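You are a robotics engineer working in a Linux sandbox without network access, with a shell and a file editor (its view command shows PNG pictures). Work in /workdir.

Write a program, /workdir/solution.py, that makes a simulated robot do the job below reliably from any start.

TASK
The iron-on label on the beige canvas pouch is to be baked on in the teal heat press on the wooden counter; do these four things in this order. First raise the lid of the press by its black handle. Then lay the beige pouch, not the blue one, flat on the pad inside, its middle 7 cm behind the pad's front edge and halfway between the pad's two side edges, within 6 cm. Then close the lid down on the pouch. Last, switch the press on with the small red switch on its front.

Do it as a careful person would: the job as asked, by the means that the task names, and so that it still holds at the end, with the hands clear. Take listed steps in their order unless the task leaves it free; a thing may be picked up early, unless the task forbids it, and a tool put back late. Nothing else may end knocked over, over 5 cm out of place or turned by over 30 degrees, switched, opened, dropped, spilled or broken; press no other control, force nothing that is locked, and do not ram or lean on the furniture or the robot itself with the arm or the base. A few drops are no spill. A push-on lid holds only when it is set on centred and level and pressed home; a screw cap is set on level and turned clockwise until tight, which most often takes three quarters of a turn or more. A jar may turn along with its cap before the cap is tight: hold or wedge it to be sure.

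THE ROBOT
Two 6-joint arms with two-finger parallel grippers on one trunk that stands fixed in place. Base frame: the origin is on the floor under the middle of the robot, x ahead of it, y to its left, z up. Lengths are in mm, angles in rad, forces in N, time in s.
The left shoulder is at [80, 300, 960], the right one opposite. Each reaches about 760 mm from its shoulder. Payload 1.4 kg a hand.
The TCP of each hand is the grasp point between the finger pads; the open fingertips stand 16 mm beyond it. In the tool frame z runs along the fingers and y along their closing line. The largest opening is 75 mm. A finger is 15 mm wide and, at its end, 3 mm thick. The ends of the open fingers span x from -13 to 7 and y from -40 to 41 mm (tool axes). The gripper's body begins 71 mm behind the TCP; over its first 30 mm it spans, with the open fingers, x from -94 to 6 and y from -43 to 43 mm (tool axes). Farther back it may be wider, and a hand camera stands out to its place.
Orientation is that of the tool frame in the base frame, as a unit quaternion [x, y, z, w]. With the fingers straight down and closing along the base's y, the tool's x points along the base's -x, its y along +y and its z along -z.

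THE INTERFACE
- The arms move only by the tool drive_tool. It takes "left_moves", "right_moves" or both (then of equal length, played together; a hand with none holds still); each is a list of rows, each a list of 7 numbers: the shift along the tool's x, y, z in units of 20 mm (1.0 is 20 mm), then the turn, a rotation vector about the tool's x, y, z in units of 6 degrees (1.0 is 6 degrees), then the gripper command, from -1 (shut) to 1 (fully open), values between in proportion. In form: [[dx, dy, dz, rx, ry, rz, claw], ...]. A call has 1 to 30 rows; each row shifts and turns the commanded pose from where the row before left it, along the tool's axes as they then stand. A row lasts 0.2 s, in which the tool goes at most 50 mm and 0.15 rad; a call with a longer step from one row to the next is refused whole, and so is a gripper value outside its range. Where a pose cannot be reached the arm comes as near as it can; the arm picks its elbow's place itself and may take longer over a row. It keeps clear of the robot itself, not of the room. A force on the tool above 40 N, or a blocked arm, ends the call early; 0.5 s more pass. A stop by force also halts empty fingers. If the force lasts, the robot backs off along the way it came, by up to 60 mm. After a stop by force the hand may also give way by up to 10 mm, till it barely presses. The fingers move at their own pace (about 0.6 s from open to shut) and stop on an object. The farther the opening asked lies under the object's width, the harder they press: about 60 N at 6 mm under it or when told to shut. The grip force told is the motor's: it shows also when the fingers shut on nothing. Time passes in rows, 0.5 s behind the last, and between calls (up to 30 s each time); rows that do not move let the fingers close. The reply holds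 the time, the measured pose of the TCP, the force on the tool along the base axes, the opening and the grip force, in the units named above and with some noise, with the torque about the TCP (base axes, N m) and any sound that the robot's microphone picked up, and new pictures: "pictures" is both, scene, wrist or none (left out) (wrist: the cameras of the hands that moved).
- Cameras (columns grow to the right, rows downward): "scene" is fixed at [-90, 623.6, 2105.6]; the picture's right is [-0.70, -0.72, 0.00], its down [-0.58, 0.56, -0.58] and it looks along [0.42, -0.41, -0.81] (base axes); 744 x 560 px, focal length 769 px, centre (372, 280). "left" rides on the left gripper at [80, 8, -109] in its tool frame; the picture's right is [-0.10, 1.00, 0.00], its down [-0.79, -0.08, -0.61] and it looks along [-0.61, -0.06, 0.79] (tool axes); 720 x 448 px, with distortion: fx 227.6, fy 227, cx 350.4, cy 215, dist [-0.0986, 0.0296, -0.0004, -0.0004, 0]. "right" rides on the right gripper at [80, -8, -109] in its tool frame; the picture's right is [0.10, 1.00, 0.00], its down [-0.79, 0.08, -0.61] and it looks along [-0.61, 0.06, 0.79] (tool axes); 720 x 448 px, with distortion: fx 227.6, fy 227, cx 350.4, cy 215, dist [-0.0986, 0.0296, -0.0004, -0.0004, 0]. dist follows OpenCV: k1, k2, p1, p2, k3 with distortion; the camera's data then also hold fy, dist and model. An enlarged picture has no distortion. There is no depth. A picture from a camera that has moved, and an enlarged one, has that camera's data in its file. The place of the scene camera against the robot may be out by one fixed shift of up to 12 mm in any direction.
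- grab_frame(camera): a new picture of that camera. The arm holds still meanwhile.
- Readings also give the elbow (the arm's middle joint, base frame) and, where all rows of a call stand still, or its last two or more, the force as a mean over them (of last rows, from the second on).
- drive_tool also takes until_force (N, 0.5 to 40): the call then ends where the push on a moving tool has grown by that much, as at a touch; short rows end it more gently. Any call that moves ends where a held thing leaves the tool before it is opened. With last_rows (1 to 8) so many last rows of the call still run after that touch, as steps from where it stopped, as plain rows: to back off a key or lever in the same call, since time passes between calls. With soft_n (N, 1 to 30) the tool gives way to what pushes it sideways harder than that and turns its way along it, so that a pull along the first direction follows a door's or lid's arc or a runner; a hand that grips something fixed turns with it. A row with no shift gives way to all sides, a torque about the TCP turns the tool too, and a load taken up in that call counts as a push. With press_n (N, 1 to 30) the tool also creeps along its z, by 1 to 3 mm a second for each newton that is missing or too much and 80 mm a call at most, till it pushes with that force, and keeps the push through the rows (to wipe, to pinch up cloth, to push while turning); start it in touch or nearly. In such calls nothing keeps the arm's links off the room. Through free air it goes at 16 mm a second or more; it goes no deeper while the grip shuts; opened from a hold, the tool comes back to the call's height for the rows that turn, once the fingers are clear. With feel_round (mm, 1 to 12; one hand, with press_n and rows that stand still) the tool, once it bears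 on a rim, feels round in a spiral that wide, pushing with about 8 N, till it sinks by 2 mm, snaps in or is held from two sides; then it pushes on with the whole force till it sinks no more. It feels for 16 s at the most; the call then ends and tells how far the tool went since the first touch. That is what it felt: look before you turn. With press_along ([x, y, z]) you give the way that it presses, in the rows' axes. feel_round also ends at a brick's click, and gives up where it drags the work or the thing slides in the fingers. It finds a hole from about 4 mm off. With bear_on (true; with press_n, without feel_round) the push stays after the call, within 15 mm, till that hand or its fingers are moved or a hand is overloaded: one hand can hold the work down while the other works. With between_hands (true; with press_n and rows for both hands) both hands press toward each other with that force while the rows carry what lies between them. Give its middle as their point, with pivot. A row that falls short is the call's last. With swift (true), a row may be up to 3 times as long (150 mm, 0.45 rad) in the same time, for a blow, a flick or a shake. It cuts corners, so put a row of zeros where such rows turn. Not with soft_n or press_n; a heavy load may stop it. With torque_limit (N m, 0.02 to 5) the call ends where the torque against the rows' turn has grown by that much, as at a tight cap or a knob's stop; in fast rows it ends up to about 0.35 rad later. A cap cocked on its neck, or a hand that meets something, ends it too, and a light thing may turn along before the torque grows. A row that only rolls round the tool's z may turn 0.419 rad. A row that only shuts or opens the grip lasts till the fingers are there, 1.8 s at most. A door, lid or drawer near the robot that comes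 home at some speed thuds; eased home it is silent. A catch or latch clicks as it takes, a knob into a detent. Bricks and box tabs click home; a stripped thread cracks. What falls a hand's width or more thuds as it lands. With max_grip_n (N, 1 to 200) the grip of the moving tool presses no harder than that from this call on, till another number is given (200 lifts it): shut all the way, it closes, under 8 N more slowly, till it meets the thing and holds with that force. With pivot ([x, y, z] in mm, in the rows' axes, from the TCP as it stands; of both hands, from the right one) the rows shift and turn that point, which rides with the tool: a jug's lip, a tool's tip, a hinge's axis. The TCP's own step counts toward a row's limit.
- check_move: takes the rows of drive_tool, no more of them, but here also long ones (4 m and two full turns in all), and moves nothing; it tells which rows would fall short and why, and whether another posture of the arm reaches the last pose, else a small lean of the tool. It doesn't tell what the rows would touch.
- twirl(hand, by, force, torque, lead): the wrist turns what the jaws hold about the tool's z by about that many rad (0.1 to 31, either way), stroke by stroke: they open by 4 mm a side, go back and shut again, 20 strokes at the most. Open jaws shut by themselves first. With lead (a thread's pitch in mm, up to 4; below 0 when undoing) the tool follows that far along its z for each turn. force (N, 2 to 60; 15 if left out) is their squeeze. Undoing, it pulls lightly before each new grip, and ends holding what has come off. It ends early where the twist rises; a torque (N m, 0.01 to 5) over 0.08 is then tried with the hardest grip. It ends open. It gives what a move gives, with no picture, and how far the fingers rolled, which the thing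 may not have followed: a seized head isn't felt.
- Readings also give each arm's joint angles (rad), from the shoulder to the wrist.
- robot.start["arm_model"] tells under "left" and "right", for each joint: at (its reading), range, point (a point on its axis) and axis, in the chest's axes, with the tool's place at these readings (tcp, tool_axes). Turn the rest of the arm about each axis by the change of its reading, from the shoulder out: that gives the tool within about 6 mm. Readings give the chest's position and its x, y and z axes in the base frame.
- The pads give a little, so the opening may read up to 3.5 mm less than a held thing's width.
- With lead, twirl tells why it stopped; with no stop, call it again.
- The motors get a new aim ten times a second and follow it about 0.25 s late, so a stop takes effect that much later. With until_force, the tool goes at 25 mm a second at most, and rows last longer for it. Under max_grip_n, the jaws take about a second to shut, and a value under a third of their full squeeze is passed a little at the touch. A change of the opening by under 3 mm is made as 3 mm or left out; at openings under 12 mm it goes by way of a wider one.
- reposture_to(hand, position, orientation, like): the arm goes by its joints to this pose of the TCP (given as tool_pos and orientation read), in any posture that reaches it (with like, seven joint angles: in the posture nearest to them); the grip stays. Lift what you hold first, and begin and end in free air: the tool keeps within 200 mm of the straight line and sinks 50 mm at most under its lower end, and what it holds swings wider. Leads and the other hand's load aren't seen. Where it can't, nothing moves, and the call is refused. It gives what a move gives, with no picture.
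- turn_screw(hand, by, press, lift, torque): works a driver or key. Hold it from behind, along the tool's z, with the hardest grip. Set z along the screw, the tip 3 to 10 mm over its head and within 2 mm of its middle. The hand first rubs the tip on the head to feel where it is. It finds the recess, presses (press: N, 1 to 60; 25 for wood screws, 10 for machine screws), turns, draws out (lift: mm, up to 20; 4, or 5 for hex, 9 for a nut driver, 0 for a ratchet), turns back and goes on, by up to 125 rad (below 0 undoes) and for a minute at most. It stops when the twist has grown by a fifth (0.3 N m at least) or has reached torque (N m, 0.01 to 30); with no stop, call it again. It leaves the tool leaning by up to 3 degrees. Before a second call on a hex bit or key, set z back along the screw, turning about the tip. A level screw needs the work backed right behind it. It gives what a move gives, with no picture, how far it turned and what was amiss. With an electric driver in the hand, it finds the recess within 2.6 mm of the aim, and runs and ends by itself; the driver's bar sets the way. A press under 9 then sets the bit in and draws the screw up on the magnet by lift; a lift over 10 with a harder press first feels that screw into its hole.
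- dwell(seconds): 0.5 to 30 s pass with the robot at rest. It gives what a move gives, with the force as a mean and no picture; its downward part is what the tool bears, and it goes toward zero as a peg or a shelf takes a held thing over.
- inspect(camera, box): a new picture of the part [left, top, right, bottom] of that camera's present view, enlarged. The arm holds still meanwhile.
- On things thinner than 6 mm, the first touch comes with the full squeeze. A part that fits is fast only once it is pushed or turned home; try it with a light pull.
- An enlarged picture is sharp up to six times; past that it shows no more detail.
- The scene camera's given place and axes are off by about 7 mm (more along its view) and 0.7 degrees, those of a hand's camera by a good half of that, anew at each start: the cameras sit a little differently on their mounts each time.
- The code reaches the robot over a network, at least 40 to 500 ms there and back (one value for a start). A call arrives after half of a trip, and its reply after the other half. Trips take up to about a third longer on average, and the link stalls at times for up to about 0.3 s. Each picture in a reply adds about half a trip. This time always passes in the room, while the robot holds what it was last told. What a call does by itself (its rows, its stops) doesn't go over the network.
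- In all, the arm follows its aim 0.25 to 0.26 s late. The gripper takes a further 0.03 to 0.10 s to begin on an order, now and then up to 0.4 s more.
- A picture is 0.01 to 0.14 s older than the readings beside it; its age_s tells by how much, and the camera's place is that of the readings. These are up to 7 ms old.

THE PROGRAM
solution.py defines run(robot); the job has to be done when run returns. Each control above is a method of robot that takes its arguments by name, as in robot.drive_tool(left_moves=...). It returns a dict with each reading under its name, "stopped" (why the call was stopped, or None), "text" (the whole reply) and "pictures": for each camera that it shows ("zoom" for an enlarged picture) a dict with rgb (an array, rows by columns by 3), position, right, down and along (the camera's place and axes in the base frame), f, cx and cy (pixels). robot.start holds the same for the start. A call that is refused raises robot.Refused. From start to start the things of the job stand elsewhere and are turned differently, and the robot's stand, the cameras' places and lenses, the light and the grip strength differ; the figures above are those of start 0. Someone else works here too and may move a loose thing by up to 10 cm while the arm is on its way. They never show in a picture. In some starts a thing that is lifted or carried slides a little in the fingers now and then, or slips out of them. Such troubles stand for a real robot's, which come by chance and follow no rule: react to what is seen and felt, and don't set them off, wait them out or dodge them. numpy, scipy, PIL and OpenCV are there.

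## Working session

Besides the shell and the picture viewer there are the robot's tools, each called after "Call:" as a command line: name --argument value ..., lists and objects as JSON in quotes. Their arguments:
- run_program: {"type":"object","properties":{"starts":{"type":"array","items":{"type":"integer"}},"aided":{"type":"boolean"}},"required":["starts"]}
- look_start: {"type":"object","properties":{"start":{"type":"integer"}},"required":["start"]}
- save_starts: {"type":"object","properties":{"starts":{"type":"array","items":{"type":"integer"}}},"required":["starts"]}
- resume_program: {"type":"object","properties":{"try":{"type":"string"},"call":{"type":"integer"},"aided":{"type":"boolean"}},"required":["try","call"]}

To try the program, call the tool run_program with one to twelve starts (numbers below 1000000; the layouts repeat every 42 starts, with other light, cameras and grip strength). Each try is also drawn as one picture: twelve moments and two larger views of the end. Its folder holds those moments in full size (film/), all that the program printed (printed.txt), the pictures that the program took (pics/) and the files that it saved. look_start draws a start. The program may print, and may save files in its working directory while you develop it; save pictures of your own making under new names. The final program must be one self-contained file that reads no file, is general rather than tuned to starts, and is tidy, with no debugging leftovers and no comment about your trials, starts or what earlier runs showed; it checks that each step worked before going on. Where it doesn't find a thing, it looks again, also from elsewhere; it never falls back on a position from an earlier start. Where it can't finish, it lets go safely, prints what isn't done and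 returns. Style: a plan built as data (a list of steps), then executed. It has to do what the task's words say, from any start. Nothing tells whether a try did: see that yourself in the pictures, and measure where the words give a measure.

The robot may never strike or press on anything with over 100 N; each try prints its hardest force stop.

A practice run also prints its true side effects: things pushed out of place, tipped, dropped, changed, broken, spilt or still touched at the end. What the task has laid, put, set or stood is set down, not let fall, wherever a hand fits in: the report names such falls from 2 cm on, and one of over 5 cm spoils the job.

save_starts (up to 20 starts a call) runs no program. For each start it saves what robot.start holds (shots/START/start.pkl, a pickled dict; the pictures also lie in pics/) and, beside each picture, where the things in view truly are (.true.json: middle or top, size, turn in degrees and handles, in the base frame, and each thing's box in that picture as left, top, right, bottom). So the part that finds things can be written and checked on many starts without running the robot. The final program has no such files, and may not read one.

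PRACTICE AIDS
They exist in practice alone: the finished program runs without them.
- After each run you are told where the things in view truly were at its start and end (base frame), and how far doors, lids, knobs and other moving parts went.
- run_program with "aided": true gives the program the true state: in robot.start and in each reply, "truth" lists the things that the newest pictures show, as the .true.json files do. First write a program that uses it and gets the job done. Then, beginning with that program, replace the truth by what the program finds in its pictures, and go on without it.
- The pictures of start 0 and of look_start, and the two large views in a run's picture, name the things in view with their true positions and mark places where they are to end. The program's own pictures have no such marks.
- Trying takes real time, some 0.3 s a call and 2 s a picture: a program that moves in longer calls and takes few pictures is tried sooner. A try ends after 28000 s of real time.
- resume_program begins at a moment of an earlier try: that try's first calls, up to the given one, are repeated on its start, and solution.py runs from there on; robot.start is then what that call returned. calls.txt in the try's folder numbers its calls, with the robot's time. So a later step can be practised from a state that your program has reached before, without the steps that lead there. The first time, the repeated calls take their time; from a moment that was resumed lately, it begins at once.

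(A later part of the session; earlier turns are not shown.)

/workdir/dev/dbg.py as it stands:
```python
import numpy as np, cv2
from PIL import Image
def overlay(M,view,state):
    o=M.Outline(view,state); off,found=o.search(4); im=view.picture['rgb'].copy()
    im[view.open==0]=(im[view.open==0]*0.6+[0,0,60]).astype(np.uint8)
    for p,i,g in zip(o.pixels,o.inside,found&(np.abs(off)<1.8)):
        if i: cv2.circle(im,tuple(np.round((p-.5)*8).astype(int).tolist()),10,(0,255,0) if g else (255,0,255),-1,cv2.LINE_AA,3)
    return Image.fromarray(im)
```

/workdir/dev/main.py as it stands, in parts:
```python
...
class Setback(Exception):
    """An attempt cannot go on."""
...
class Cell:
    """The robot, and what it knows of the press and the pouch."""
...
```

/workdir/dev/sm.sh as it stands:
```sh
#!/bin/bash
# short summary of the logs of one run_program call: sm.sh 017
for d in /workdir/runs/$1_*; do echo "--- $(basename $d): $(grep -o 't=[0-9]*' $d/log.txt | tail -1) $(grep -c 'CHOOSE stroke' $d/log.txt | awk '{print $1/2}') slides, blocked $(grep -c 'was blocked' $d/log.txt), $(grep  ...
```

```bash
cd /workdir/dev; export OMP_NUM_THREADS=1; (timeout 500 python fake.py 0 1 2 3 4 5 15 > /tmp/f1.txt 2>&1 &  timeout 500 python fake.py 8 22 24 26 32 33 38 > /tmp/f2.txt 2>&1; wait); grep -h '#####\|!!!\|viewpoint\|Error\|\*\*\*\|^time' /tmp/f1.txt /tmp/f2.txt | cut -c1-150
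```

```text
######## start 0
CHOOSE viewpoint 1.87 (left 1 0 45 220) base 0.73 margin 0.59 cpu 0.0
CHOOSE viewpoint 2.15 (right 1 40 45 220) base 0.93 margin 0.60 cpu 0.0
!!! all steps are done
time 166.2999999999994
######## start 1
CHOOSE viewpoint 1.88 (left 1 0 45 220) base 0.73 margin 0.65 cpu 0.0
CHOOSE viewpoint 2.16 (right 1 40 45 220) base 0.93 margin 0.53 cpu 0.0
!!! all steps are done
time 170.09999999999923
######## start 2
CHOOSE viewpoint 1.87 (left 1 0 45 220) base 0.73 margin 0.59 cpu 0.0
CHOOSE viewpoint 2.15 (right 1 40 45 220) base 0.93 margin 0.60 cpu 0.0
!!! all steps are done
time 152.0
######## start 3
CHOOSE viewpoint 1.89 (left 1 20 45 220) base 0.78 margin 0.40 cpu 0.0
CHOOSE viewpoint 2.18 (right 1 40 45 220) base 0.93 margin 0.45 cpu 0.0
!!! all steps are done
time 181.79999999999868
######## start 4
CHOOSE viewpoint 1.87 (left 1 0 45 220) base 0.73 margin 0.59 cpu 0.0
CHOOSE viewpoint 2.15 (right 1 40 45 220) base 0.93 margin 0.60 cpu 0.0
!!! all steps are done
time 164.19999999999948
######## start 5
CHOOSE viewpoint 1.87 (left 1 0 45 220) base 0.73 margin 0.59 cpu 0.0
CHOOSE viewpoint 2.15 (right 1 40 45 220) base 0.93 margin 0.60 cpu 0.0
!!! all steps are done
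time 167.9999999999993
######## start 15
CHOOSE viewpoint 1.87 (left 1 0 45 220) base 0.73 margin 0.50 cpu 0.0
CHOOSE viewpoint 2.08 (right -1 20 45 220) base 0.78 margin 0.51 cpu 0.0
!!! all steps are done
time 165.79999999999936
######## start 8
CHOOSE viewpoint 1.98 (right -1 20 45 220) base 0.78 margin 0.30 cpu 0.0
CHOOSE viewpoint 1.98 (left -1 0 45 220) base 0.73 margin 0.47 cpu 0.0
!!! all steps are done
time 145.6000000000003
######## start 22
CHOOSE viewpoint 1.98 (right -1 20 45 220) base 0.78 margin 0.30 cpu 0.0
CHOOSE viewpoint 1.98 (left -1 0 45 220) base 0.73 margin 0.47 cpu 0.0
!!! all steps are done
time 168.19999999999922
######## start 24
CHOOSE viewpoint 1.98 (right -1 20 45 220) base 0.78 margin 0.30 cpu 0.0
CHOOSE viewpoint 1.98 (left -1 0 45 220) base 0.73 margin 0.47 cpu 0.0
!!! all steps are done
time 163.59999999999943
######## start 26
CHOOSE viewpoint 1.98 (right -1 20 45 220) base 0.78 margin 0.30 cpu 0.0
CHOOSE viewpoint 1.98 (left -1 0 45 220) base 0.73 margin 0.47 cpu 0.0
!!! all steps are done
time 163.19999999999942
######## start 32
CHOOSE viewpoint 1.89 (left 1 20 45 220) base 0.78 margin 0.40 cpu 0.0
CHOOSE viewpoint 2.18 (right 1 40 45 220) base 0.93 margin 0.45 cpu 0.0
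!!! all steps are done
time 168.6999999999993
######## start 33
CHOOSE viewpoint 1.89 (left 1 20 45 220) base 0.78 margin 0.40 cpu 0.0
!!! all steps are done
time 146.40000000000023
######## start 38
CHOOSE viewpoint 1.87 (left 1 0 45 220) base 0.73 margin 0.59 cpu 0.0
CHOOSE viewpoint 2.15 (right 1 40 45 220) base 0.93 margin 0.60 cpu 0.0
!!! all steps are done
time 179.99999999999866
```

Call:
run_program --starts '[68,75,87,92,106,108,116,117]' --aided true

```text
start 68: the program ran to its end; ended at 294 s after 123 calls; force stops 0; side effects: none; picture: runs/031_start68/film.png
truly, at the start (base frame, mm): heat press lid middle [676.0, -323.0, 957.0], turned to -0.0 degrees (shut 0.0, open 55.0); canvas pouch middle [416.0, -479.0, 853.0], turned 161.0 degrees; heat press power switch middle [473.0, -289.0, 874.0], turned to -0.0 degrees (shut 0.0, open 40.0); heat press heat dial middle [523.0, -241.0, 882.0], turned to 0.0 degrees (shut 0.0, open 180.0); pressing bench top left drawer middle [610.0, -440.0, 650.0], slid to 0.0 (shut 0.0, open 353.0); heat press middle [711.0, -357.0, 910.0], turned -135.0 degrees
truly, at the end (base frame, mm): heat press lid middle [676.0, -322.0, 958.0], turned to 0.3 degrees (shut 0.0, open 55.0); canvas pouch middle [630.0, -269.0, 928.0], turned -167.0 degrees; heat press power switch middle [473.0, -289.0, 882.0], turned to 40.0 degrees (shut 0.0, open 40.0); creased cotton square middle [191.0, -771.0, 865.0], its own corners [[188.0, -592.0, 867.0], [13.0, -767.0, 864.0], [196.0, -949.0, 865.0], [371.0, -774.0, 864.0]], 99% lying open; wool pressing mat middle [191.0, -771.0, 856.0], turned -135.0 degrees
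truly, parts that move: heat press lid turns from 0 (shut) to 55 (open) degrees: -0 at the start, -0 to 51.3 on the way, 0.3 at the end; heat press power switch turns from 0 (shut) to 40 (open) degrees: -0 at the start, -0 to 40 on the way, 40 at the end; heat press heat dial turns from 0 (shut) to 180 (open) degrees: 0 at the start, 0 to 0 on the way, 0 at the end; pressing bench top left drawer slides from 0 (shut) to 353 (open) mm: 0 at the start, 0 to 0 on the way, 0 at the end; tumble dryer start button slides from 0 (shut) to 2 (open) mm: -0 at the start, -0 to -0 on the way, -0 at the end; kettle switch turns from 0 (shut) to 14 (open) degrees: 0 at the start, 0 to 0 on the way, 0 at the end; tumble dryer power button slides from 0 (shut) to 2 (open) mm: -0 at the start, -0 to -0 on the way, -0 at the end
lay the beige pouch on the pad: the pouch is not where it was; looking again
all steps are done

start 75: the program ran to its end; ended at 285 s after 117 calls; force stops 0; side effects: none; picture: runs/031_start75/film.png
truly, at the start (base frame, mm): heat press lid middle [706.0, 300.0, 957.0], turned to -0.0 degrees (shut 0.0, open 55.0); canvas pouch middle [589.0, -5.0, 853.0], turned -72.0 degrees; heat press power switch middle [539.0, 180.0, 874.0], turned to -0.0 degrees (shut 0.0, open 40.0); heat press heat dial middle [540.0, 250.0, 882.0], turned to 0.0 degrees (shut 0.0, open 180.0); creased cotton square middle [680.0, -360.0, 865.0], its own corners [[552.0, -235.0, 867.0], [551.0, -483.0, 864.0], [809.0, -482.0, 865.0], [810.0, -235.0, 864.0]], 99% lying open; wool pressing mat middle [680.0, -360.0, 856.0], turned -90.0 degrees; tumble dryer start button middle [504.0, 565.0, 760.0], slid to -0.0 (shut 0.0, open 2.0); tumble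 dryer power button middle [504.0, 670.0, 760.0], slid to -0.0 (shut 0.0, open 2.0)
truly, at the end (base frame, mm): heat press lid middle [706.0, 300.0, 958.0], turned to 0.3 degrees (shut 0.0, open 55.0); canvas pouch middle [627.0, 307.0, 928.0], turned -18.0 degrees; heat press power switch middle [539.0, 180.0, 882.0], turned to 40.0 degrees (shut 0.0, open 40.0); tumble dryer start button middle [504.0, 565.0, 760.0], slid to -0.0 (shut 0.0, open 2.0)
truly, parts that move: heat press lid turns from 0 (shut) to 55 (open) degrees: -0 at the start, -0 to 51.6 on the way, 0.3 at the end; heat press power switch turns from 0 (shut) to 40 (open) degrees: -0 at the start, -0 to 40 on the way, 40 at the end; heat press heat dial turns from 0 (shut) to 180 (open) degrees: 0 at the start, 0 to 0 on the way, 0 at the end; tumble dryer start button slides from 0 (shut) to 2 (open) mm: -0 at the start, -0 to -0 on the way, -0 at the end; tumble dryer power button slides from 0 (shut) to 2 (open) mm: -0 at the start, -0 to -0 on the way, -0 at the end; pressing bench top left drawer slides from 0 (shut) to 353 (open) mm: 0 at the start, 0 to 0 on the way, 0 at the end
all steps are done

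start 87: the program ran to its end; ended at 289 s after 122 calls; force stops 0; side effects: none; picture: runs/031_start87/film.png
truly, at the start (base frame, mm): heat press lid middle [706.0, 300.0, 957.0], turned to -0.0 degrees (shut 0.0, open 55.0); canvas pouch middle [584.0, -6.0, 853.0], turned -84.0 degrees; heat press power switch middle [539.0, 180.0, 874.0], turned to -0.0 degrees (shut 0.0, open 40.0); heat press heat dial middle [540.0, 250.0, 882.0], turned to 0.0 degrees (shut 0.0, open 180.0); creased cotton square middle [680.0, -360.0, 865.0], its own corners [[552.0, -235.0, 867.0], [551.0, -483.0, 864.0], [809.0, -482.0, 865.0], [810.0, -235.0, 864.0]], 99% lying open; wool pressing mat middle [680.0, -360.0, 856.0], turned -90.0 degrees; tumble dryer start button middle [504.0, 565.0, 760.0], slid to -0.0 (shut 0.0, open 2.0); tumble dryer power button middle [504.0, 670.0, 760.0], slid to -0.0 (shut 0.0, open 2.0)
truly, at the end (base frame, mm): heat press lid middle [706.0, 300.0, 958.0], turned to 0.3 degrees (shut 0.0, open 55.0); canvas pouch middle [655.0, 300.0, 928.0], turned -25.0 degrees; heat press power switch middle [539.0, 180.0, 882.0], turned to 40.0 degrees (shut 0.0, open 40.0); tumble dryer start button middle [504.0, 565.0, 760.0], slid to -0.0 (shut 0.0, open 2.0)
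truly, parts that move: heat press lid turns from 0 (shut) to 55 (open) degrees: -0 at the start, -0 to 51.6 on the way, 0.3 at the end; heat press power switch turns from 0 (shut) to 40 (open) degrees: -0 at the start, -0 to 40 on the way, 40 at the end; heat press heat dial turns from 0 (shut) to 180 (open) degrees: 0 at the start, 0 to 0 on the way, 0 at the end; tumble dryer start button slides from 0 (shut) to 2 (open) mm: -0 at the start, -0 to -0 on the way, -0 at the end; tumble dryer power button slides from 0 (shut) to 2 (open) mm: -0 at the start, -0 to -0 on the way, -0 at the end; pressing bench top left drawer slides from 0 (shut) to 353 (open) mm: 0 at the start, 0 to 0 on the way, 0 at the end; kettle switch turns from 0 (shut) to 14 (open) degrees: 0 at the start, 0 to 0 on the way, 0 at the end
all steps are done

start 92: the program ran to its end; ended at 262 s after 104 calls; force stops 0; side effects: none; picture: runs/031_start92/film.png
truly, at the start (base frame, mm): heat press lid middle [676.0, -323.0, 957.0], turned to -0.0 degrees (shut 0.0, open 55.0); canvas pouch middle [395.0, -467.0, 853.0], turned 82.0 degrees; heat press power switch middle [473.0, -289.0, 874.0], turned to -0.0 degrees (shut 0.0, open 40.0); heat press heat dial middle [523.0, -241.0, 882.0], turned to 0.0 degrees (shut 0.0, open 180.0); pressing bench top left drawer middle [610.0, -440.0, 650.0], slid to 0.0 (shut 0.0, open 353.0); heat press middle [711.0, -357.0, 910.0], turned -135.0 degrees
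truly, at the end (base frame, mm): heat press lid middle [676.0, -322.0, 958.0], turned to 0.3 degrees (shut 0.0, open 55.0); canvas pouch middle [623.0, -268.0, 928.0], turned 110.0 degrees; heat press pad top [672.0, -318.0, 925.0], turned -135.0 degrees; heat press power switch middle [473.0, -289.0, 882.0], turned to 40.0 degrees (shut 0.0, open 40.0); creased cotton square middle [191.0, -771.0, 865.0], its own corners [[188.0, -592.0, 867.0], [13.0, -767.0, 864.0], [196.0, -949.0, 865.0], [371.0, -774.0, 864.0]], 99% lying open; wool pressing mat middle [191.0, -771.0, 856.0], turned -135.0 degrees
truly, parts that move: heat press lid turns from 0 (shut) to 55 (open) degrees: -0 at the start, -0 to 51 on the way, 0.3 at the end; heat press power switch turns from 0 (shut) to 40 (open) degrees: -0 at the start, -0 to 40 on the way, 40 at the end; heat press heat dial turns from 0 (shut) to 180 (open) degrees: 0 at the start, 0 to 0 on the way, 0 at the end; pressing bench top left drawer slides from 0 (shut) to 353 (open) mm: 0 at the start, 0 to 0 on the way, 0 at the end; kettle switch turns from 0 (shut) to 14 (open) degrees: 0 at the start, 0 to 0 on the way, 0 at the end
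all steps are done

start 106: the program ran to its end; ended at 284 s after 109 calls; force stops 0; side effects: none; picture: runs/031_start106/film.png
truly, at the start (base frame, mm): heat press lid middle [676.0, -323.0, 957.0], turned to -0.0 degrees (shut 0.0, open 55.0); canvas pouch middle [383.0, -448.0, 853.0], turned 152.0 degrees; heat press power switch middle [473.0, -289.0, 874.0], turned to -0.0 degrees (shut 0.0, open 40.0); heat press heat dial middle [523.0, -241.0, 882.0], turned to 0.0 degrees (shut 0.0, open 180.0); pressing bench top left drawer middle [610.0, -440.0, 650.0], slid to 0.0 (shut 0.0, open 353.0); heat press middle [711.0, -357.0, 910.0], turned -135.0 degrees
truly, at the end (base frame, mm): heat press lid middle [676.0, -322.0, 958.0], turned to 0.3 degrees (shut 0.0, open 55.0); canvas pouch middle [627.0, -275.0, 928.0], turned -178.0 degrees; heat press pad top [672.0, -318.0, 925.0], turned -135.0 degrees; heat press power switch middle [473.0, -289.0, 882.0], turned to 40.0 degrees (shut 0.0, open 40.0); creased cotton square middle [191.0, -771.0, 865.0], its own corners [[188.0, -592.0, 867.0], [13.0, -767.0, 864.0], [196.0, -949.0, 865.0], [371.0, -774.0, 864.0]], 99% lying open; wool pressing mat middle [191.0, -771.0, 856.0], turned -135.0 degrees
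truly, parts that move: heat press lid turns from 0 (shut) to 55 (open) degrees: -0 at the start, -0 to 51.3 on the way, 0.3 at the end; heat press power switch turns from 0 (shut) to 40 (open) degrees: -0 at the start, -0 to 40 on the way, 40 at the end; heat press heat dial turns from 0 (shut) to 180 (open) degrees: 0 at the start, 0 to 0 on the way, 0 at the end; pressing bench top left drawer slides from 0 (shut) to 353 (open) mm: 0 at the start, 0 to 0 on the way, 0 at the end; tumble dryer start button slides from 0 (shut) to 2 (open) mm: -0 at the start, -0 to -0 on the way, -0 at the end; kettle switch turns from 0 (shut) to 14 (open) degrees: 0 at the start, 0 to 0 on the way, 0 at the end
lay the beige pouch on the pad: the pouch is not where it was; looking again
all steps are done

start 108: the program ran to its end; ended at 229 s after 109 calls; force stops 0; side effects: none; picture: runs/031_start108/film.png
truly, at the start (base frame, mm): heat press lid middle [676.0, -323.0, 957.0], turned to -0.0 degrees (shut 0.0, open 55.0); canvas pouch middle [386.0, -443.0, 853.0], turned 121.0 degrees; heat press power switch middle [473.0, -289.0, 874.0], turned to -0.0 degrees (shut 0.0, open 40.0); heat press heat dial middle [523.0, -241.0, 882.0], turned to 0.0 degrees (shut 0.0, open 180.0); pressing bench top left drawer middle [610.0, -440.0, 650.0], slid to 0.0 (shut 0.0, open 353.0); heat press middle [711.0, -357.0, 910.0], turned -135.0 degrees
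truly, at the end (base frame, mm): heat press lid middle [676.0, -322.0, 958.0], turned to 0.3 degrees (shut 0.0, open 55.0); canvas pouch middle [620.0, -269.0, 928.0], turned 151.0 degrees; heat press pad top [672.0, -318.0, 925.0], turned -135.0 degrees; heat press power switch middle [473.0, -289.0, 882.0], turned to 40.0 degrees (shut 0.0, open 40.0); creased cotton square middle [191.0, -771.0, 865.0], its own corners [[188.0, -592.0, 867.0], [13.0, -767.0, 864.0], [196.0, -949.0, 865.0], [371.0, -774.0, 864.0]], 99% lying open; wool pressing mat middle [191.0, -771.0, 856.0], turned -135.0 degrees
truly, parts that move: heat press lid turns from 0 (shut) to 55 (open) degrees: -0 at the start, -0 to 50.9 on the way, 0.3 at the end; heat press power switch turns from 0 (shut) to 40 (open) degrees: -0 at the start, -0 to 40 on the way, 40 at the end; heat press heat dial turns from 0 (shut) to 180 (open) degrees: 0 at the start, 0 to 0 on the way, 0 at the end; pressing bench top left drawer slides from 0 (shut) to 353 (open) mm: 0 at the start, 0 to 0 on the way, 0 at the end; tumble dryer start button slides from 0 (shut) to 2 (open) mm: -0 at the start, -0 to -0 on the way, -0 at the end; kettle switch turns from 0 (shut) to 14 (open) degrees: 0 at the start, 0 to 0 on the way, 0 at the end
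all steps are done

start 116: the program ran to its end; ended at 281 s after 126 calls; force stops 0; side effects: none; picture: runs/031_start116/film.png
truly, at the start (base frame, mm): heat press lid middle [706.0, 300.0, 957.0], turned to -0.0 degrees (shut 0.0, open 55.0); canvas pouch middle [592.0, -4.0, 853.0], turned -130.0 degrees; heat press power switch middle [539.0, 180.0, 874.0], turned to -0.0 degrees (shut 0.0, open 40.0); heat press heat dial middle [540.0, 250.0, 882.0], turned to 0.0 degrees (shut 0.0, open 180.0); creased cotton square middle [680.0, -360.0, 865.0], its own corners [[552.0, -235.0, 867.0], [551.0, -483.0, 864.0], [809.0, -482.0, 865.0], [810.0, -235.0, 864.0]], 99% lying open; wool pressing mat middle [680.0, -360.0, 856.0], turned -90.0 degrees; tumble dryer start button middle [504.0, 565.0, 760.0], slid to -0.0 (shut 0.0, open 2.0); tumble dryer power button middle [504.0, 670.0, 760.0], slid to -0.0 (shut 0.0, open 2.0); heat press middle [755.0, 300.0, 910.0], turned -90.0 degrees
truly, at the end (base frame, mm): heat press lid middle [706.0, 300.0, 958.0], turned to 0.3 degrees (shut 0.0, open 55.0); canvas pouch middle [653.0, 301.0, 928.0], turned -101.0 degrees; heat press power switch middle [539.0, 180.0, 882.0], turned to 40.0 degrees (shut 0.0, open 40.0); heat press heat dial middle [540.0, 250.0, 882.0], turned to 0.0 degrees (shut 0.0, open 180.0)
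truly, parts that move: heat press lid turns from 0 (shut) to 55 (open) degrees: -0 at the start, -0 to 51.7 on the way, 0.3 at the end; heat press power switch turns from 0 (shut) to 40 (open) degrees: -0 at the start, -0 to 40 on the way, 40 at the end; heat press heat dial turns from 0 (shut) to 180 (open) degrees: 0 at the start, 0 to 0 on the way, 0 at the end; tumble dryer start button slides from 0 (shut) to 2 (open) mm: -0 at the start, -0 to -0 on the way, -0 at the end; tumble dryer power button slides from 0 (shut) to 2 (open) mm: -0 at the start, -0 to -0 on the way, -0 at the end; pressing bench top left drawer slides from 0 (shut) to 353 (open) mm: 0 at the start, 0 to 0 on the way, 0 at the end; kettle switch turns from 0 (shut) to 14 (open) degrees: 0 at the start, 0 to 0 on the way, 0 at the end
all steps are done

start 117: the program ran to its end; ended at 270 s after 137 calls; force stops 0; side effects: none; picture: runs/031_start117/film.png
truly, at the start (base frame, mm): heat press lid middle [706.0, 300.0, 957.0], turned to -0.0 degrees (shut 0.0, open 55.0); canvas pouch middle [589.0, -5.0, 853.0], turned -72.0 degrees; heat press power switch middle [539.0, 180.0, 874.0], turned to -0.0 degrees (shut 0.0, open 40.0); heat press heat dial middle [540.0, 250.0, 882.0], turned to 0.0 degrees (shut 0.0, open 180.0); creased cotton square middle [680.0, -360.0, 865.0], its own corners [[552.0, -235.0, 867.0], [551.0, -483.0, 864.0], [809.0, -482.0, 865.0], [810.0, -235.0, 864.0]], 99% lying open; wool pressing mat middle [680.0, -360.0, 856.0], turned -90.0 degrees; tumble dryer start button middle [504.0, 565.0, 760.0], slid to -0.0 (shut 0.0, open 2.0); tumble dryer power button middle [504.0, 670.0, 760.0], slid to -0.0 (shut 0.0,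 open 2.0)
truly, at the end (base frame, mm): heat press lid middle [706.0, 300.0, 958.0], turned to 0.3 degrees (shut 0.0, open 55.0); canvas pouch middle [655.0, 304.0, 928.0], turned -11.0 degrees; heat press power switch middle [539.0, 180.0, 882.0], turned to 40.0 degrees (shut 0.0, open 40.0)
truly, parts that move: heat press lid turns from 0 (shut) to 55 (open) degrees: -0 at the start, -0 to 52 on the way, 0.3 at the end; heat press power switch turns from 0 (shut) to 40 (open) degrees: -0 at the start, -0 to 40 on the way, 40 at the end; heat press heat dial turns from 0 (shut) to 180 (open) degrees: 0 at the start, 0 to 0 on the way, 0 at the end; tumble dryer start button slides from 0 (shut) to 2 (open) mm: -0 at the start, -0 to -0 on the way, -0 at the end; tumble dryer power button slides from 0 (shut) to 2 (open) mm: -0 at the start, -0 to -0 on the way, -0 at the end; pressing bench top left drawer slides from 0 (shut) to 353 (open) mm: 0 at the start, 0 to 0 on the way, 0 at the end; kettle switch turns from 0 (shut) to 14 (open) degrees: 0 at the start, 0 to 0 on the way, 0 at the end
all steps are done
```

```bash
cd /workdir; bash dev/sm.sh 031; cp dev/wrap.py solution.py; cat >> solution.py <<'EOF'
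_look2=M.Cell.look; ONCE=[True]
def look2(self,arm):
    r=_look2(self,arm)
    if arm.load is not None and ONCE[0]:
        ONCE[0]=False; raise M.Setback('forced abort')
    return r
M.Cell.look=look2
EOF
```

```text
--- 031_start106: t=284 1 slides, blocked 0, pouch [87.8 -0.7 78. ] yaw 47 tilt 0 TRUE lid 0.3 sw 40.0
!!! lay the beige pouch on the pad: the pouch is not where it was; looking again
--- 031_start108: t=229 1 slides, blocked 0, pouch [78.6 -1.4 78. ] yaw 16 tilt 0 TRUE lid 0.3 sw 40.0
--- 031_start116: t=281 2 slides, blocked 2, pouch [103.   1.  78.] yaw 79 tilt 0 TRUE lid 0.3 sw 40.0
--- 031_start117: t=270 2.5 slides, blocked 3, pouch [105.   4.  78.] yaw 169 tilt 0 TRUE lid 0.3 sw 40.0
--- 031_start68: t=294 1 slides, blocked 0, pouch [85.6  5.7 78. ] yaw 58 tilt 0 TRUE lid 0.3 sw 40.0
!!! lay the beige pouch on the pad: the pouch is not where it was; looking again
--- 031_start75: t=285 1.5 slides, blocked 2, pouch [77.  7. 78.] yaw 162 tilt 0 TRUE lid 0.3 sw 40.0
--- 031_start87: t=289 2 slides, blocked 1, pouch [105.   0.  78.] yaw 155 tilt 0 TRUE lid 0.3 sw 40.0
--- 031_start92: t=261 1 slides, blocked 0, pouch [80.   1.4 78. ] yaw 155 tilt 0 TRUE lid 0.3 sw 40.0
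```

Call:
run_program --starts '[75,68,58]' --aided true

```text
start 75: the program ran to its end; ended at 393 s after 122 calls; force stops 0; side effects: panel beige on the floor; panel beige was dropped, not set down; canvas pouch was let fall 89 cm into its place; picture: runs/032_start75/film.png
truly, at the start (base frame, mm): heat press lid middle [706.0, 300.0, 957.0], turned to -0.0 degrees (shut 0.0, open 55.0); canvas pouch middle [589.0, -5.0, 853.0], turned -72.0 degrees; heat press power switch middle [539.0, 180.0, 874.0], turned to -0.0 degrees (shut 0.0, open 40.0); heat press heat dial middle [540.0, 250.0, 882.0], turned to 0.0 degrees (shut 0.0, open 180.0); creased cotton square middle [680.0, -360.0, 865.0], its own corners [[552.0, -235.0, 867.0], [551.0, -483.0, 864.0], [809.0, -482.0, 865.0], [810.0, -235.0, 864.0]], 99% lying open; wool pressing mat middle [680.0, -360.0, 856.0], turned -90.0 degrees; tumble dryer start button middle [504.0, 565.0, 760.0], slid to -0.0 (shut 0.0, open 2.0); tumble dryer power button middle [504.0, 670.0, 760.0], slid to -0.0 (shut 0.0, open 2.0)
truly, at the end (base frame, mm): heat press lid middle [765.0, 300.0, 1125.0], turned to 51.4 degrees (shut 0.0, open 55.0); canvas pouch middle [378.0, -118.0, 3.0], turned -110.0 degrees; heat press pad top [700.0, 300.0, 925.0], turned -90.0 degrees; heat press power switch middle [539.0, 180.0, 874.0], turned to -0.0 degrees (shut 0.0, open 40.0); tumble dryer start button middle [504.0, 565.0, 760.0], slid to -0.0 (shut 0.0, open 2.0); heat press heat dial middle [540.0, 250.0, 882.0], turned to 0.0 degrees (shut 0.0, open 180.0)
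truly, parts that move: heat press lid turns from 0 (shut) to 55 (open) degrees: -0 at the start, -0 to 51.4 on the way, 51.4 at the end; heat press power switch turns from 0 (shut) to 40 (open) degrees: -0 at the start, -0 to -0 on the way, -0 at the end; heat press heat dial turns from 0 (shut) to 180 (open) degrees: 0 at the start, 0 to 0 on the way, 0 at the end; tumble dryer start button slides from 0 (shut) to 2 (open) mm: -0 at the start, -0 to -0 on the way, -0 at the end; tumble dryer power button slides from 0 (shut) to 2 (open) mm: -0 at the start, -0 to -0 on the way, -0 at the end; pressing bench top left drawer slides from 0 (shut) to 353 (open) mm: 0 at the start, 0 to 0 on the way, -0 at the end; orange iron heat dial turns from 0 (shut) to 270 (open) degrees: 0 at the start, 0 to 0 on the way, 0 at the end
lay the beige pouch on the pad: forced abort; looking again
lay the beige pouch on the pad: the pouch is not where it was; looking again
lay the beige pouch on the pad: no arm can reach it; looking again
lay the beige pouch on the pad: no arm can reach it; looking again
lay the beige pouch on the pad: no arm can reach it; looking again
lay the beige pouch on the pad: no arm can reach it; looking again
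lay the beige pouch on the pad: no arm can reach it; looking again
lay the beige pouch on the pad: no arm can reach it; looking again
lay the beige pouch on the pad: no arm can reach it; looking again
lay the beige pouch on the pad: no arm can reach it; looking again
lay the beige pouch on the pad: no arm can reach it; looking again
lay the beige pouch on the pad: no arm can reach it; looking again
lay the beige pouch on the pad: no arm can reach it; looking again
not done: lay the beige pouch on the pad, close the lid, switch the press on

start 68: the program ran to its end; ended at 364 s after 154 calls; force stops 0; side effects: none; picture: runs/032_start68/film.png
truly, at the start (base frame, mm): heat press lid middle [676.0, -323.0, 957.0], turned to -0.0 degrees (shut 0.0, open 55.0); canvas pouch middle [416.0, -479.0, 853.0], turned 161.0 degrees; heat press power switch middle [473.0, -289.0, 874.0], turned to -0.0 degrees (shut 0.0, open 40.0); heat press heat dial middle [523.0, -241.0, 882.0], turned to 0.0 degrees (shut 0.0, open 180.0); pressing bench top left drawer middle [610.0, -440.0, 650.0], slid to 0.0 (shut 0.0, open 353.0); heat press middle [711.0, -357.0, 910.0], turned -135.0 degrees
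truly, at the end (base frame, mm): heat press lid middle [676.0, -322.0, 958.0], turned to 0.3 degrees (shut 0.0, open 55.0); canvas pouch middle [624.0, -267.0, 928.0], turned -172.0 degrees; heat press power switch middle [473.0, -289.0, 882.0], turned to 40.0 degrees (shut 0.0, open 40.0); creased cotton square middle [191.0, -771.0, 865.0], its own corners [[188.0, -592.0, 867.0], [13.0, -767.0, 864.0], [196.0, -949.0, 865.0], [371.0, -774.0, 864.0]], 99% lying open; wool pressing mat middle [191.0, -771.0, 856.0], turned -135.0 degrees
truly, parts that move: heat press lid turns from 0 (shut) to 55 (open) degrees: -0 at the start, -0 to 51.1 on the way, 0.3 at the end; heat press power switch turns from 0 (shut) to 40 (open) degrees: -0 at the start, -0 to 40 on the way, 40 at the end; heat press heat dial turns from 0 (shut) to 180 (open) degrees: 0 at the start, 0 to 0 on the way, 0 at the end; pressing bench top left drawer slides from 0 (shut) to 353 (open) mm: 0 at the start, 0 to 0 on the way, 0 at the end; tumble dryer start button slides from 0 (shut) to 2 (open) mm: -0 at the start, -0 to -0 on the way, -0 at the end; kettle switch turns from 0 (shut) to 14 (open) degrees: 0 at the start, 0 to 0 on the way, 0 at the end
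lay the beige pouch on the pad: the pouch is not where it was; looking again
lay the beige pouch on the pad: forced abort; looking again
all steps are done

start 58: the program ran to its end; ended at 381 s after 163 calls; force stops 0; side effects: none; picture: runs/032_start58/film.png
truly, at the start (base frame, mm): heat press lid middle [706.0, 200.0, 957.0], turned to -0.0 degrees (shut 0.0, open 55.0); canvas pouch middle [611.0, -100.0, 853.0], turned -59.0 degrees; heat press power switch middle [539.0, 80.0, 874.0], turned to -0.0 degrees (shut 0.0, open 40.0); heat press heat dial middle [540.0, 150.0, 882.0], turned to 0.0 degrees (shut 0.0, open 180.0); tumble dryer start button middle [504.0, 465.0, 760.0], slid to -0.0 (shut 0.0, open 2.0); creased cotton square middle [680.0, -460.0, 865.0], its own corners [[552.0, -335.0, 867.0], [551.0, -583.0, 864.0], [809.0, -582.0, 865.0], [810.0, -335.0, 864.0]], 99% lying open; wool pressing mat middle [680.0, -460.0, 856.0], turned -90.0 degrees; tumble dryer power button middle [504.0, 570.0, 760.0], slid to -0.0 (shut 0.0, open 2.0); mug middle [650.0, 520.0, 897.0], turned -90.0 degrees
truly, at the end (base frame, mm): heat press lid middle [706.0, 200.0, 958.0], turned to 0.3 degrees (shut 0.0, open 55.0); canvas pouch middle [635.0, 203.0, 928.0], turned -33.0 degrees; heat press power switch middle [539.0, 80.0, 882.0], turned to 40.0 degrees (shut 0.0, open 40.0); tumble dryer program dial middle [496.0, 725.0, 776.0], turned to -0.0 degrees (shut 0.0, open 315.0)
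truly, parts that move: heat press lid turns from 0 (shut) to 55 (open) degrees: -0 at the start, -0 to 51.3 on the way, 0.3 at the end; heat press power switch turns from 0 (shut) to 40 (open) degrees: -0 at the start, -0 to 40 on the way, 40 at the end; heat press heat dial turns from 0 (shut) to 180 (open) degrees: 0 at the start, 0 to 0 on the way, 0 at the end; tumble dryer start button slides from 0 (shut) to 2 (open) mm: -0 at the start, -0 to -0 on the way, -0 at the end; tumble dryer power button slides from 0 (shut) to 2 (open) mm: -0 at the start, -0 to -0 on the way, -0 at the end; pressing bench top left drawer slides from 0 (shut) to 353 (open) mm: 0 at the start, 0 to 0 on the way, 0 at the end; kettle switch turns from 0 (shut) to 14 (open) degrees: 0 at the start, 0 to 0 on the way, 0 at the end; tumble dryer program dial turns from 0 (shut) to 315 (open) degrees: -0 at the start, -0 to -0 on the way, -0 at the end
lay the beige pouch on the pad: the pouch has been moved; looking again
lay the beige pouch on the pad: the right arm does not reach that far; looking again
lay the beige pouch on the pad: the right arm does not reach that far; looking again
lay the beige pouch on the pad: the right arm does not reach that far; looking again
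lay the beige pouch on the pad: forced abort; looking again
all steps are done
```

```bash
cd /workdir; f(){ grep -v 'CHOOSE laying' | cut -c1-300 | sed 's/ lead \[[^]]*\]//; s/| TRUE lid [0-9.]* sw -0.0//'; }; for s in 75 68 58; do echo "== $s"; grep -B3 -A9 'forced abort' runs/032_start$s/log.txt | f; done; echo; grep -B12 -A3 'does not reach that far' runs/032_start58/log.txt | f | head -70
```

```text
== 75
  #70 r t=174 reac/carry_ p [  1.6 -48.9 120.9] err [-4.3  2.1 -1.1] [-0.3  0.5  0.3] w 4.0 F [-5. -6.  1.] m 0.52   pouch [ 69.   8. 118.] yaw 169 tilt 1
  survey #71 False lid=51.5 switch=0.0   pouch [ 69.   8. 118.] yaw 169 tilt 1
LOOK #72 right d [ 0.2  1.2 -7.4 -0.4  0.9  0.6] tot [ 26.9 -13.5 -49.5] [-6.6  3.8  1.4] good 123/134 label 0/0 lid=51.5 switch=0.0   pouch [ 69.   8. 118.] yaw 169 tilt 1
!!! lay the beige pouch on the pad: forced abort; looking again
  #74 r t=185 let_/clear_ p [-103.4 -267.6   31.2] err [-7.4  4.5  3.3] [0.  0.6 0.9] w 4.0 F [-1. -3.  2.] m 0.35   pouch [ -22. -301.   31.] yaw 108 tilt 8
  #75 r t=186 push/let_go p [-103.5 -268.1   30.6] err [-0.1 -0.5 -0.6] [-0.3  0.2 -0.3] w 4.0 F [-0. -4.  0.] m 0.34   pouch [ -22. -301.   31.] yaw 108 tilt 8
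  #76 r t=188 grip/let_go p [-104.1 -267.3   30.8] err [0. 0. 0.] [0. 0. 0.] w 39.9 F [ 0. -2.  0.] m 0.34   pouch [ -24. -301.   15.] yaw 108 tilt 7
  #77 r t=191 let_/clear_ p [-166.1 -264.   107.9] err [-7.5  3.3  4.3] [0.5 0.3 0.7] w 39.9 F [ 1. -0. -3.] m 0.23   pouch [ -83. -288.  -11.] yaw 109 tilt 52
     #78 ['heard: thud']
  #79 r t=200 foll/travel p [-287.6 -820.5  209.9] err [-2.   2.3  3.8] [ 0.2 -0.2  0.8] w 39.9 F [ 4. -2.  3.] m 0.91   pouch [-172. -418. -847.] yaw 70 tilt 180
  survey #80 False lid=51.5 switch=0.0   pouch [-172. -418. -847.] yaw 70 tilt 180
  survey #81 False lid=51.5 switch=0.0   pouch [-172. -418. -847.] yaw 70 tilt 180
CHOOSE viewpoint 2.02 (left -1 -20 45 220) base 0.78 margin 0.51 cpu 0.1
== 68
  #73 l t=188 reac/carry_ p [  2.3 -23.8 117.2] err [-1.7  0.9 -4.8] [-0.1  0.9 -0.1] w 4.1 F [ 1. -1.  1.] m 0.45   pouch [ 77.9   0.7 115. ] yaw 57 tilt 2
  survey #74 False lid=50.8 switch=0.0   pouch [ 77.9   0.7 115. ] yaw 57 tilt 1
LOOK #75 left d [-0.6 -0.3 -2.1  0.1 -0.2 -0.2] tot [-22.1 -29.   35.1] [ 2.6 -6.1 -0.4] good 149/213 label 0/0 lid=51.1 switch=0.0   pouch [ 77.9   0.7 115. ] yaw 57 tilt 1
!!! lay the beige pouch on the pad: forced abort; looking again
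  #77 l t=198 let_/clear_ p [-100.4 -266.3   16.8] err [-0.2 -3.6  0.7] [-0.1  0.3 -0. ] w 4.1 F [-4.  7.  4.] m 0.47   pouch [ -21.1 -277.9   12. ] yaw 27 tilt 5
  #78 l t=198 push/let_go p [ -99.5 -265.1   18.1] err [0.9 1.2 1.3] [-0.1 -0.2  0.1] w 4.1 F [-2.  4.  2.] m 0.47   pouch [ -21.1 -277.9   12. ] yaw 27 tilt 5
  #79 l t=200 grip/let_go p [ -99.5 -265.1   18. ] err [0. 0. 0.] [0. 0. 0.] w 40.0 F [-3.  4.  2.] m 0.47   pouch [ -21.8 -277.2    3. ] yaw 27 tilt 0
  #80 l t=203 let_/clear_ p [-160.5 -230.4  104. ] err [ 0.1 -0.6  4.1] [-0.1 -0.1  0.1] w 40.0 F [ 1. -3. -3.] m 0.47   pouch [ -21.8 -277.2    3. ] yaw 27 tilt 0
  #82 l t=211 foll/travel p [-777.2  293.3  266. ] err [-0.5 -2.9  3.5] [ 0.5 -0.   0.5] w 40.0 F [ 1. -1. -1.] m 0.92   pouch [ -21.8 -277.2    3. ] yaw 27 tilt 0
  survey #83 False lid=50.8 switch=0.0   pouch [ -21.8 -277.2    3. ] yaw 27 tilt 0
  survey #84 False lid=50.8 switch=0.0   pouch [ -21.8 -277.2    3. ] yaw 27 tilt 0
CHOOSE viewpoint 1.97 (right -1 20 45 220) base 0.78 margin 0.57 cpu 0.1
  #85 r t=219 foll/travel p [-121.2 -316.1  157.9] err [-1.3 -0.4  2.4] [ 0.8 -0.1 -0.2] w 0.0 F [2. 0. 4.] m 0.58   pouch [ -21.8 -277.2    3. ] yaw 27 tilt 0
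== 58
  #89 r t=231 reac/carry_ p [  3.  -17.5 118.5] err [ 0.4  0.2 -3.5] [-0.2  0.6  0.1] w 4.0 F [ 2.  4. -2.] m 0.57   pouch [ 83.   2. 108.] yaw 157 tilt 2
  survey #90 False lid=51.3 switch=0.0   pouch [ 83.   2. 108.] yaw 157 tilt 2
LOOK #91 right d [-3.5  5.4 -7.1 -0.1  0.3 -0.1] tot [ -5.6 -11.6  11.9] [-1.6 -3.1 -0.1] good 102/119 label 0/0 lid=50.9 switch=0.0   pouch [ 83.   2. 108.] yaw 157 tilt 2
!!! lay the beige pouch on the pad: forced abort; looking again
  #93 r t=240 let_/clear_ p [ -98.4 -253.    15.2] err [ 0.3  0.7 -1.7] [ 0.2  0.6 -0.3] w 4.0 F [-2. -2.  3.] m 0.27   pouch [ -18. -292.   13.] yaw 122 tilt 5
  #94 r t=241 push/let_go p [ -98.2 -252.7   14.5] err [ 0.2  0.2 -0.7] [ 0.  -0.1  0. ] w 4.0 F [ 1.  0. -1.] m 0.27   pouch [ -18. -292.   12.] yaw 122 tilt 5
  #95 r t=242 grip/let_go p [ -98.5 -253.    12.7] err [0. 0. 0.] [0. 0. 0.] w 40.0 F [-2. -2.  1.] m 0.27   pouch [ -19. -292.    3.] yaw 122 tilt 0
  #96 r t=245 let_/clear_ p [-164.3 -234.7   93.1] err [ 0.7  0.6 -0.5] [ 0.4  0.3 -0.4] w 40.0 F [ 2. -0. -3.] m 0.11   pouch [ -19. -292.    3.] yaw 122 tilt 0
  #98 r t=253 foll/travel p [-318.4 -727.7  248.5] err [-1.5  2.   1.7] [-0.1 -0.1 -0.2] w 40.0 F [ 1. -2.  1.] m 0.93   pouch [ -19. -292.    3.] yaw 122 tilt 0
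  survey #99 True lid=51.3 switch=0.0 pu=-19.0 pv=-292.2 pw=3.0 pyaw=121.9   pouch [ -19. -292.    3.] yaw 122 tilt 0

  #39 r t=96 foll/travel p [-316.9 -737.7  249.3] err [ 0.2 -1.   1. ] [-0.6  0.2 -0.6] w 0.0 F [ 3. -1.  3.] m 0.94   pouch [ 154. -337.    3.] yaw 123 tilt 0
  survey #40 True lid=51.3 pu=153.9 pv=-336.6 pyaw=122.8 switch=0.0 pw=3.0   pouch [ 154. -337.    3.] yaw 123 tilt 0
CHOOSE pinch_from 11.66 ((-26.0 -291.3 3.0) right -1 0 8 15) base 10.32 margin 0.30 cpu 3.6
CHOOSE stroke 3.80 (right -1 30 54) base 0.25 margin 0.08 cpu 0.1
  #41 r t=108 foll/travel p [  97.1 -373.5  150.1] err [ 0.8 -0.3 -1.8] [0.5 0.7 0.6] w 0.0 F [-14.  -3.  -6.] m 0.17   pouch [ 154. -337.    3.] yaw 123 tilt 0
  survey #42 True lid=51.3 pu=153.9 pv=-336.6 pyaw=122.8 switch=0.0 pw=3.0   pouch [ 154. -337.    3.] yaw 123 tilt 0
LOOK #43 right d [ 0.8  3.5  2.7  0.2 -0.7 -0.3] tot [ -0.1 -13.4  13.1] [-1.1 -3.8  2.2] good 192/196 label 40/40 lid=51.3 pu=153.6 pv=-337.6 pyaw=122.7 switch=0.0 pw=3.0   pouch [ 154. -337.    3.] yaw 123 tilt 0
CHOOSE stroke 2.60 (right -1 30 54) base 0.25 margin 0.08 cpu 0.1
!!! lay the beige pouch on the pad: the right arm does not reach that far; looking again
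  #44 r t=116 foll/travel p [-317.  -731.5  249.2] err [-0.7  2.3 -1.8] [-0.2 -0.  -0.4] w 0.0 F [ 4. -1.  5.] m 0.92   pouch [ 154. -337.    3.] yaw 123 tilt 0
  survey #45 True lid=51.3 pu=153.9 pv=-336.6 pyaw=122.8 switch=0.0 pw=3.0   pouch [ 154. -337.    3.] yaw 123 tilt 0
CHOOSE pinch_from 11.64 ((-26.0 -291.3 3.0) right -1 0 8 15) base 10.32 margin 0.31 cpu 3.5
CHOOSE stroke 4.48 (right -1 30 54) base 0.25 margin 0.07 cpu 0.1
  #46 r t=128 foll/travel p [  96.3 -372.6  148.3] err [-0.   0.7 -3.6] [ 0.4  0.8 -0. ] w 0.0 F [-12.  -3.  -3.] m 0.18   pouch [ 154. -337.    3.] yaw 123 tilt 0
  survey #47 True lid=51.3 pu=153.9 pv=-336.6 pyaw=122.8 switch=0.0 pw=3.0   pouch [ 154. -337.    3.] yaw 123 tilt 0
LOOK #48 right d [-0.1  0.5 -0.3 -0.   0.   0.1] tot [ -0.1 -12.9  12.6] [-1.1 -3.7  2.3] good 193/196 label 40/40 lid=51.3 pu=153.5 pv=-337.7 pyaw=122.7 switch=0.0 pw=3.0   pouch [ 154. -337.    3.] yaw 123 tilt 0
CHOOSE stroke 2.89 (right -1 30 54) base 0.25 margin 0.09 cpu 0.1
!!! lay the beige pouch on the pad: the right arm does not reach that far; looking again
  #49 r t=136 foll/travel p [-318.4 -732.9  249.5] err [-2.   0.8 -1.2] [-0.1  0.4 -0.3] w 0.0 F [ 2. -1.  3.] m 0.93   pouch [ 154. -337.    3.] yaw 123 tilt 0
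  survey #50 True lid=51.3 pu=153.9 pv=-336.6 pyaw=122.8 switch=0.0 pw=3.0   pouch [ 154. -337.    3.] yaw 123 tilt 0
CHOOSE pinch_from 11.65 ((-26.0 -291.3 3.0) right -1 0 8 15) base 10.32 margin 0.31 cpu 3.2
CHOOSE stroke 4.72 (right 1 0 54) base 0.06 margin 0.03 cpu 0.1
  #52 r t=148 foll/travel p [  84.7 -334.4  148. ] err [-1.1 -0.8 -3.9] [ 0.2  0.7 -0.3] w 0.0 F [10.  2.  4.] m 0.23   pouch [ 154. -337.    3.] yaw 123 tilt 0
  survey #53 True lid=51.3 pu=153.9 pv=-336.6 pyaw=122.8 switch=0.0 pw=3.0   pouch [ 154. -337.    3.] yaw 123 tilt 0
LOOK #54 right d [-1.  -2.7 -1.6 -0.1  0.6  0.1] tot [ -5.1 -16.4   8. ] [-1.5 -2.1  2.4] good 91/91 label 40/40 lid=51.3 pu=154.2 pv=-336.4 pyaw=122.6 switch=0.0 pw=3.0   pouch [ 154. -337.    3.] yaw 123 tilt 0
CHOOSE stroke 3.58 (right 1 0 54) base 0.06 margin 0.02 cpu 0.1
!!! lay the beige pouch on the pad: the right arm does not reach that far; looking again
  #56 r t=158 foll/travel p [-318.7 -734.9  250.3] err [-1.2  1.2  1.1] [ 0.1  0.  -0.2] w 0.0 F [ 4. -0.  5.] m 0.93   pouch [ 154. -337.    3.] yaw 123 tilt 0
  survey #57 True lid=51.3 pu=153.9 pv=-336.6 pyaw=122.8 switch=0.0 pw=3.0   pouch [ 154. -337.    3.] yaw 123 tilt 0
```

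```bash
cd /workdir; f(){ grep -v 'CHOOSE laying' | cut -c1-260 | sed 's/ lead \[[^]]*\]//; s/| TRUE.*//'; }; grep -A60 'survey #81 ' runs/032_start75/log.txt | f | grep -v 'survey\|foll/' | head -30
```

```text
CHOOSE viewpoint 2.02 (left -1 -20 45 220) base 0.78 margin 0.51 cpu 0.1
LOOK #84 left d [-1.6  7.3 -0.9  0.4 -0.3  0.3] tot [  8.   -3.7 -12.3] [-0.4  2.9  3.1] good 127/176 label 0/0 lid=51.9 switch=0.0  
CHOOSE viewpoint 1.83 (left -1 0 45 220) base 0.73 margin 0.72 cpu 0.0
LOOK #87 left d [-1.4 -1.8  0.8 -0.6 -0.4  0.1] tot [  6.5  -9.5 -11.4] [-2.6  2.4  3.1] good 180/193 label 0/0 lid=52.0 switch=0.0  
CHOOSE viewpoint 2.02 (right -1 20 45 220) base 0.78 margin 0.63 cpu 0.0
LOOK #91 right d [-7.3 -3.4  7.2  0.7 -0.1 -0.6] tot [  7.2 -27.9 -33.6] [-4.5  5.5  1. ] good 175/204 label 0/0 lid=51.1 switch=0.0  
CHOOSE viewpoint 1.84 (right -1 0 45 220) base 0.73 margin 0.95 cpu 0.1
LOOK #94 right d [ 0.5  3.  -1.9  0.7 -0.1 -0.1] tot [  7.4 -26.5 -30.5] [-4.   5.4  0.9] good 147/162 label 0/0 lid=51.7 switch=0.0  
!!! lay the beige pouch on the pad: the pouch is not where it was; looking again
CHOOSE viewpoint 2.02 (left 1 0 45 220) base 0.73 margin 0.63 cpu 0.1
LOOK #101 left d [ 0.1 -0.   0.1  0.3 -0.  -0.6] tot [ 3.7 -1.8 -7.4] [0.1 0.  2.3] good 35/35 label 0/0 lid=51.5 switch=0.0  
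CHOOSE viewpoint 2.10 (left 1 0 45 300) base 1.00 margin 0.64 cpu 0.0
LOOK #104 left d [-1.  -4.4 -1.  -0.1  0.   0.3] tot [  1.1  -9.5 -13.9] [-1.   1.9  2.9] good 202/214 label 0/0 lid=51.5 switch=0.0  
CHOOSE viewpoint 1.90 (left 1 -20 45 220) base 0.78 margin 0.58 cpu 0.0
LOOK #107 left d [ 0.4  0.  -0.1  0.1 -0.1  0.4] tot [  1.8  -8.3 -14.1] [-0.3  2.1  3.3] good 38/38 label 0/0 lid=51.5 switch=0.0  
CHOOSE viewpoint 1.97 (right 1 20 45 220) base 0.78 margin 0.85 cpu 0.1
LOOK #111 right d [14.1 -0.7  4.8  0.7  0.5  0.1] tot [ 16.4 -11.9 -26.3] [2.1 6.8 1.1] good 39/39 label 39/40 lid=51.5 pu=442.3 pv=-625.1 pyaw=86.6 switch=0.0 pw=3.0  
CHOOSE pinch_from 17.77 ((-33.1 -319.3 3.0) right -1 0 8 0) base 16.00 margin 0.28 cpu 6.8
CHOOSE stroke inf None None cpu 0.0
CHOOSE nearer inf None None cpu 0.0
!!! lay the beige pouch on the pad: no arm can reach it; looking again
CHOOSE pinch_from 17.57 ((-33.1 -319.3 3.0) right -1 0 8 0) base 15.87 margin 0.28 cpu 6.5
CHOOSE stroke inf None None cpu 0.0
CHOOSE nearer inf None None cpu 0.0
!!! lay the beige pouch on the pad: no arm can reach it; looking again
```

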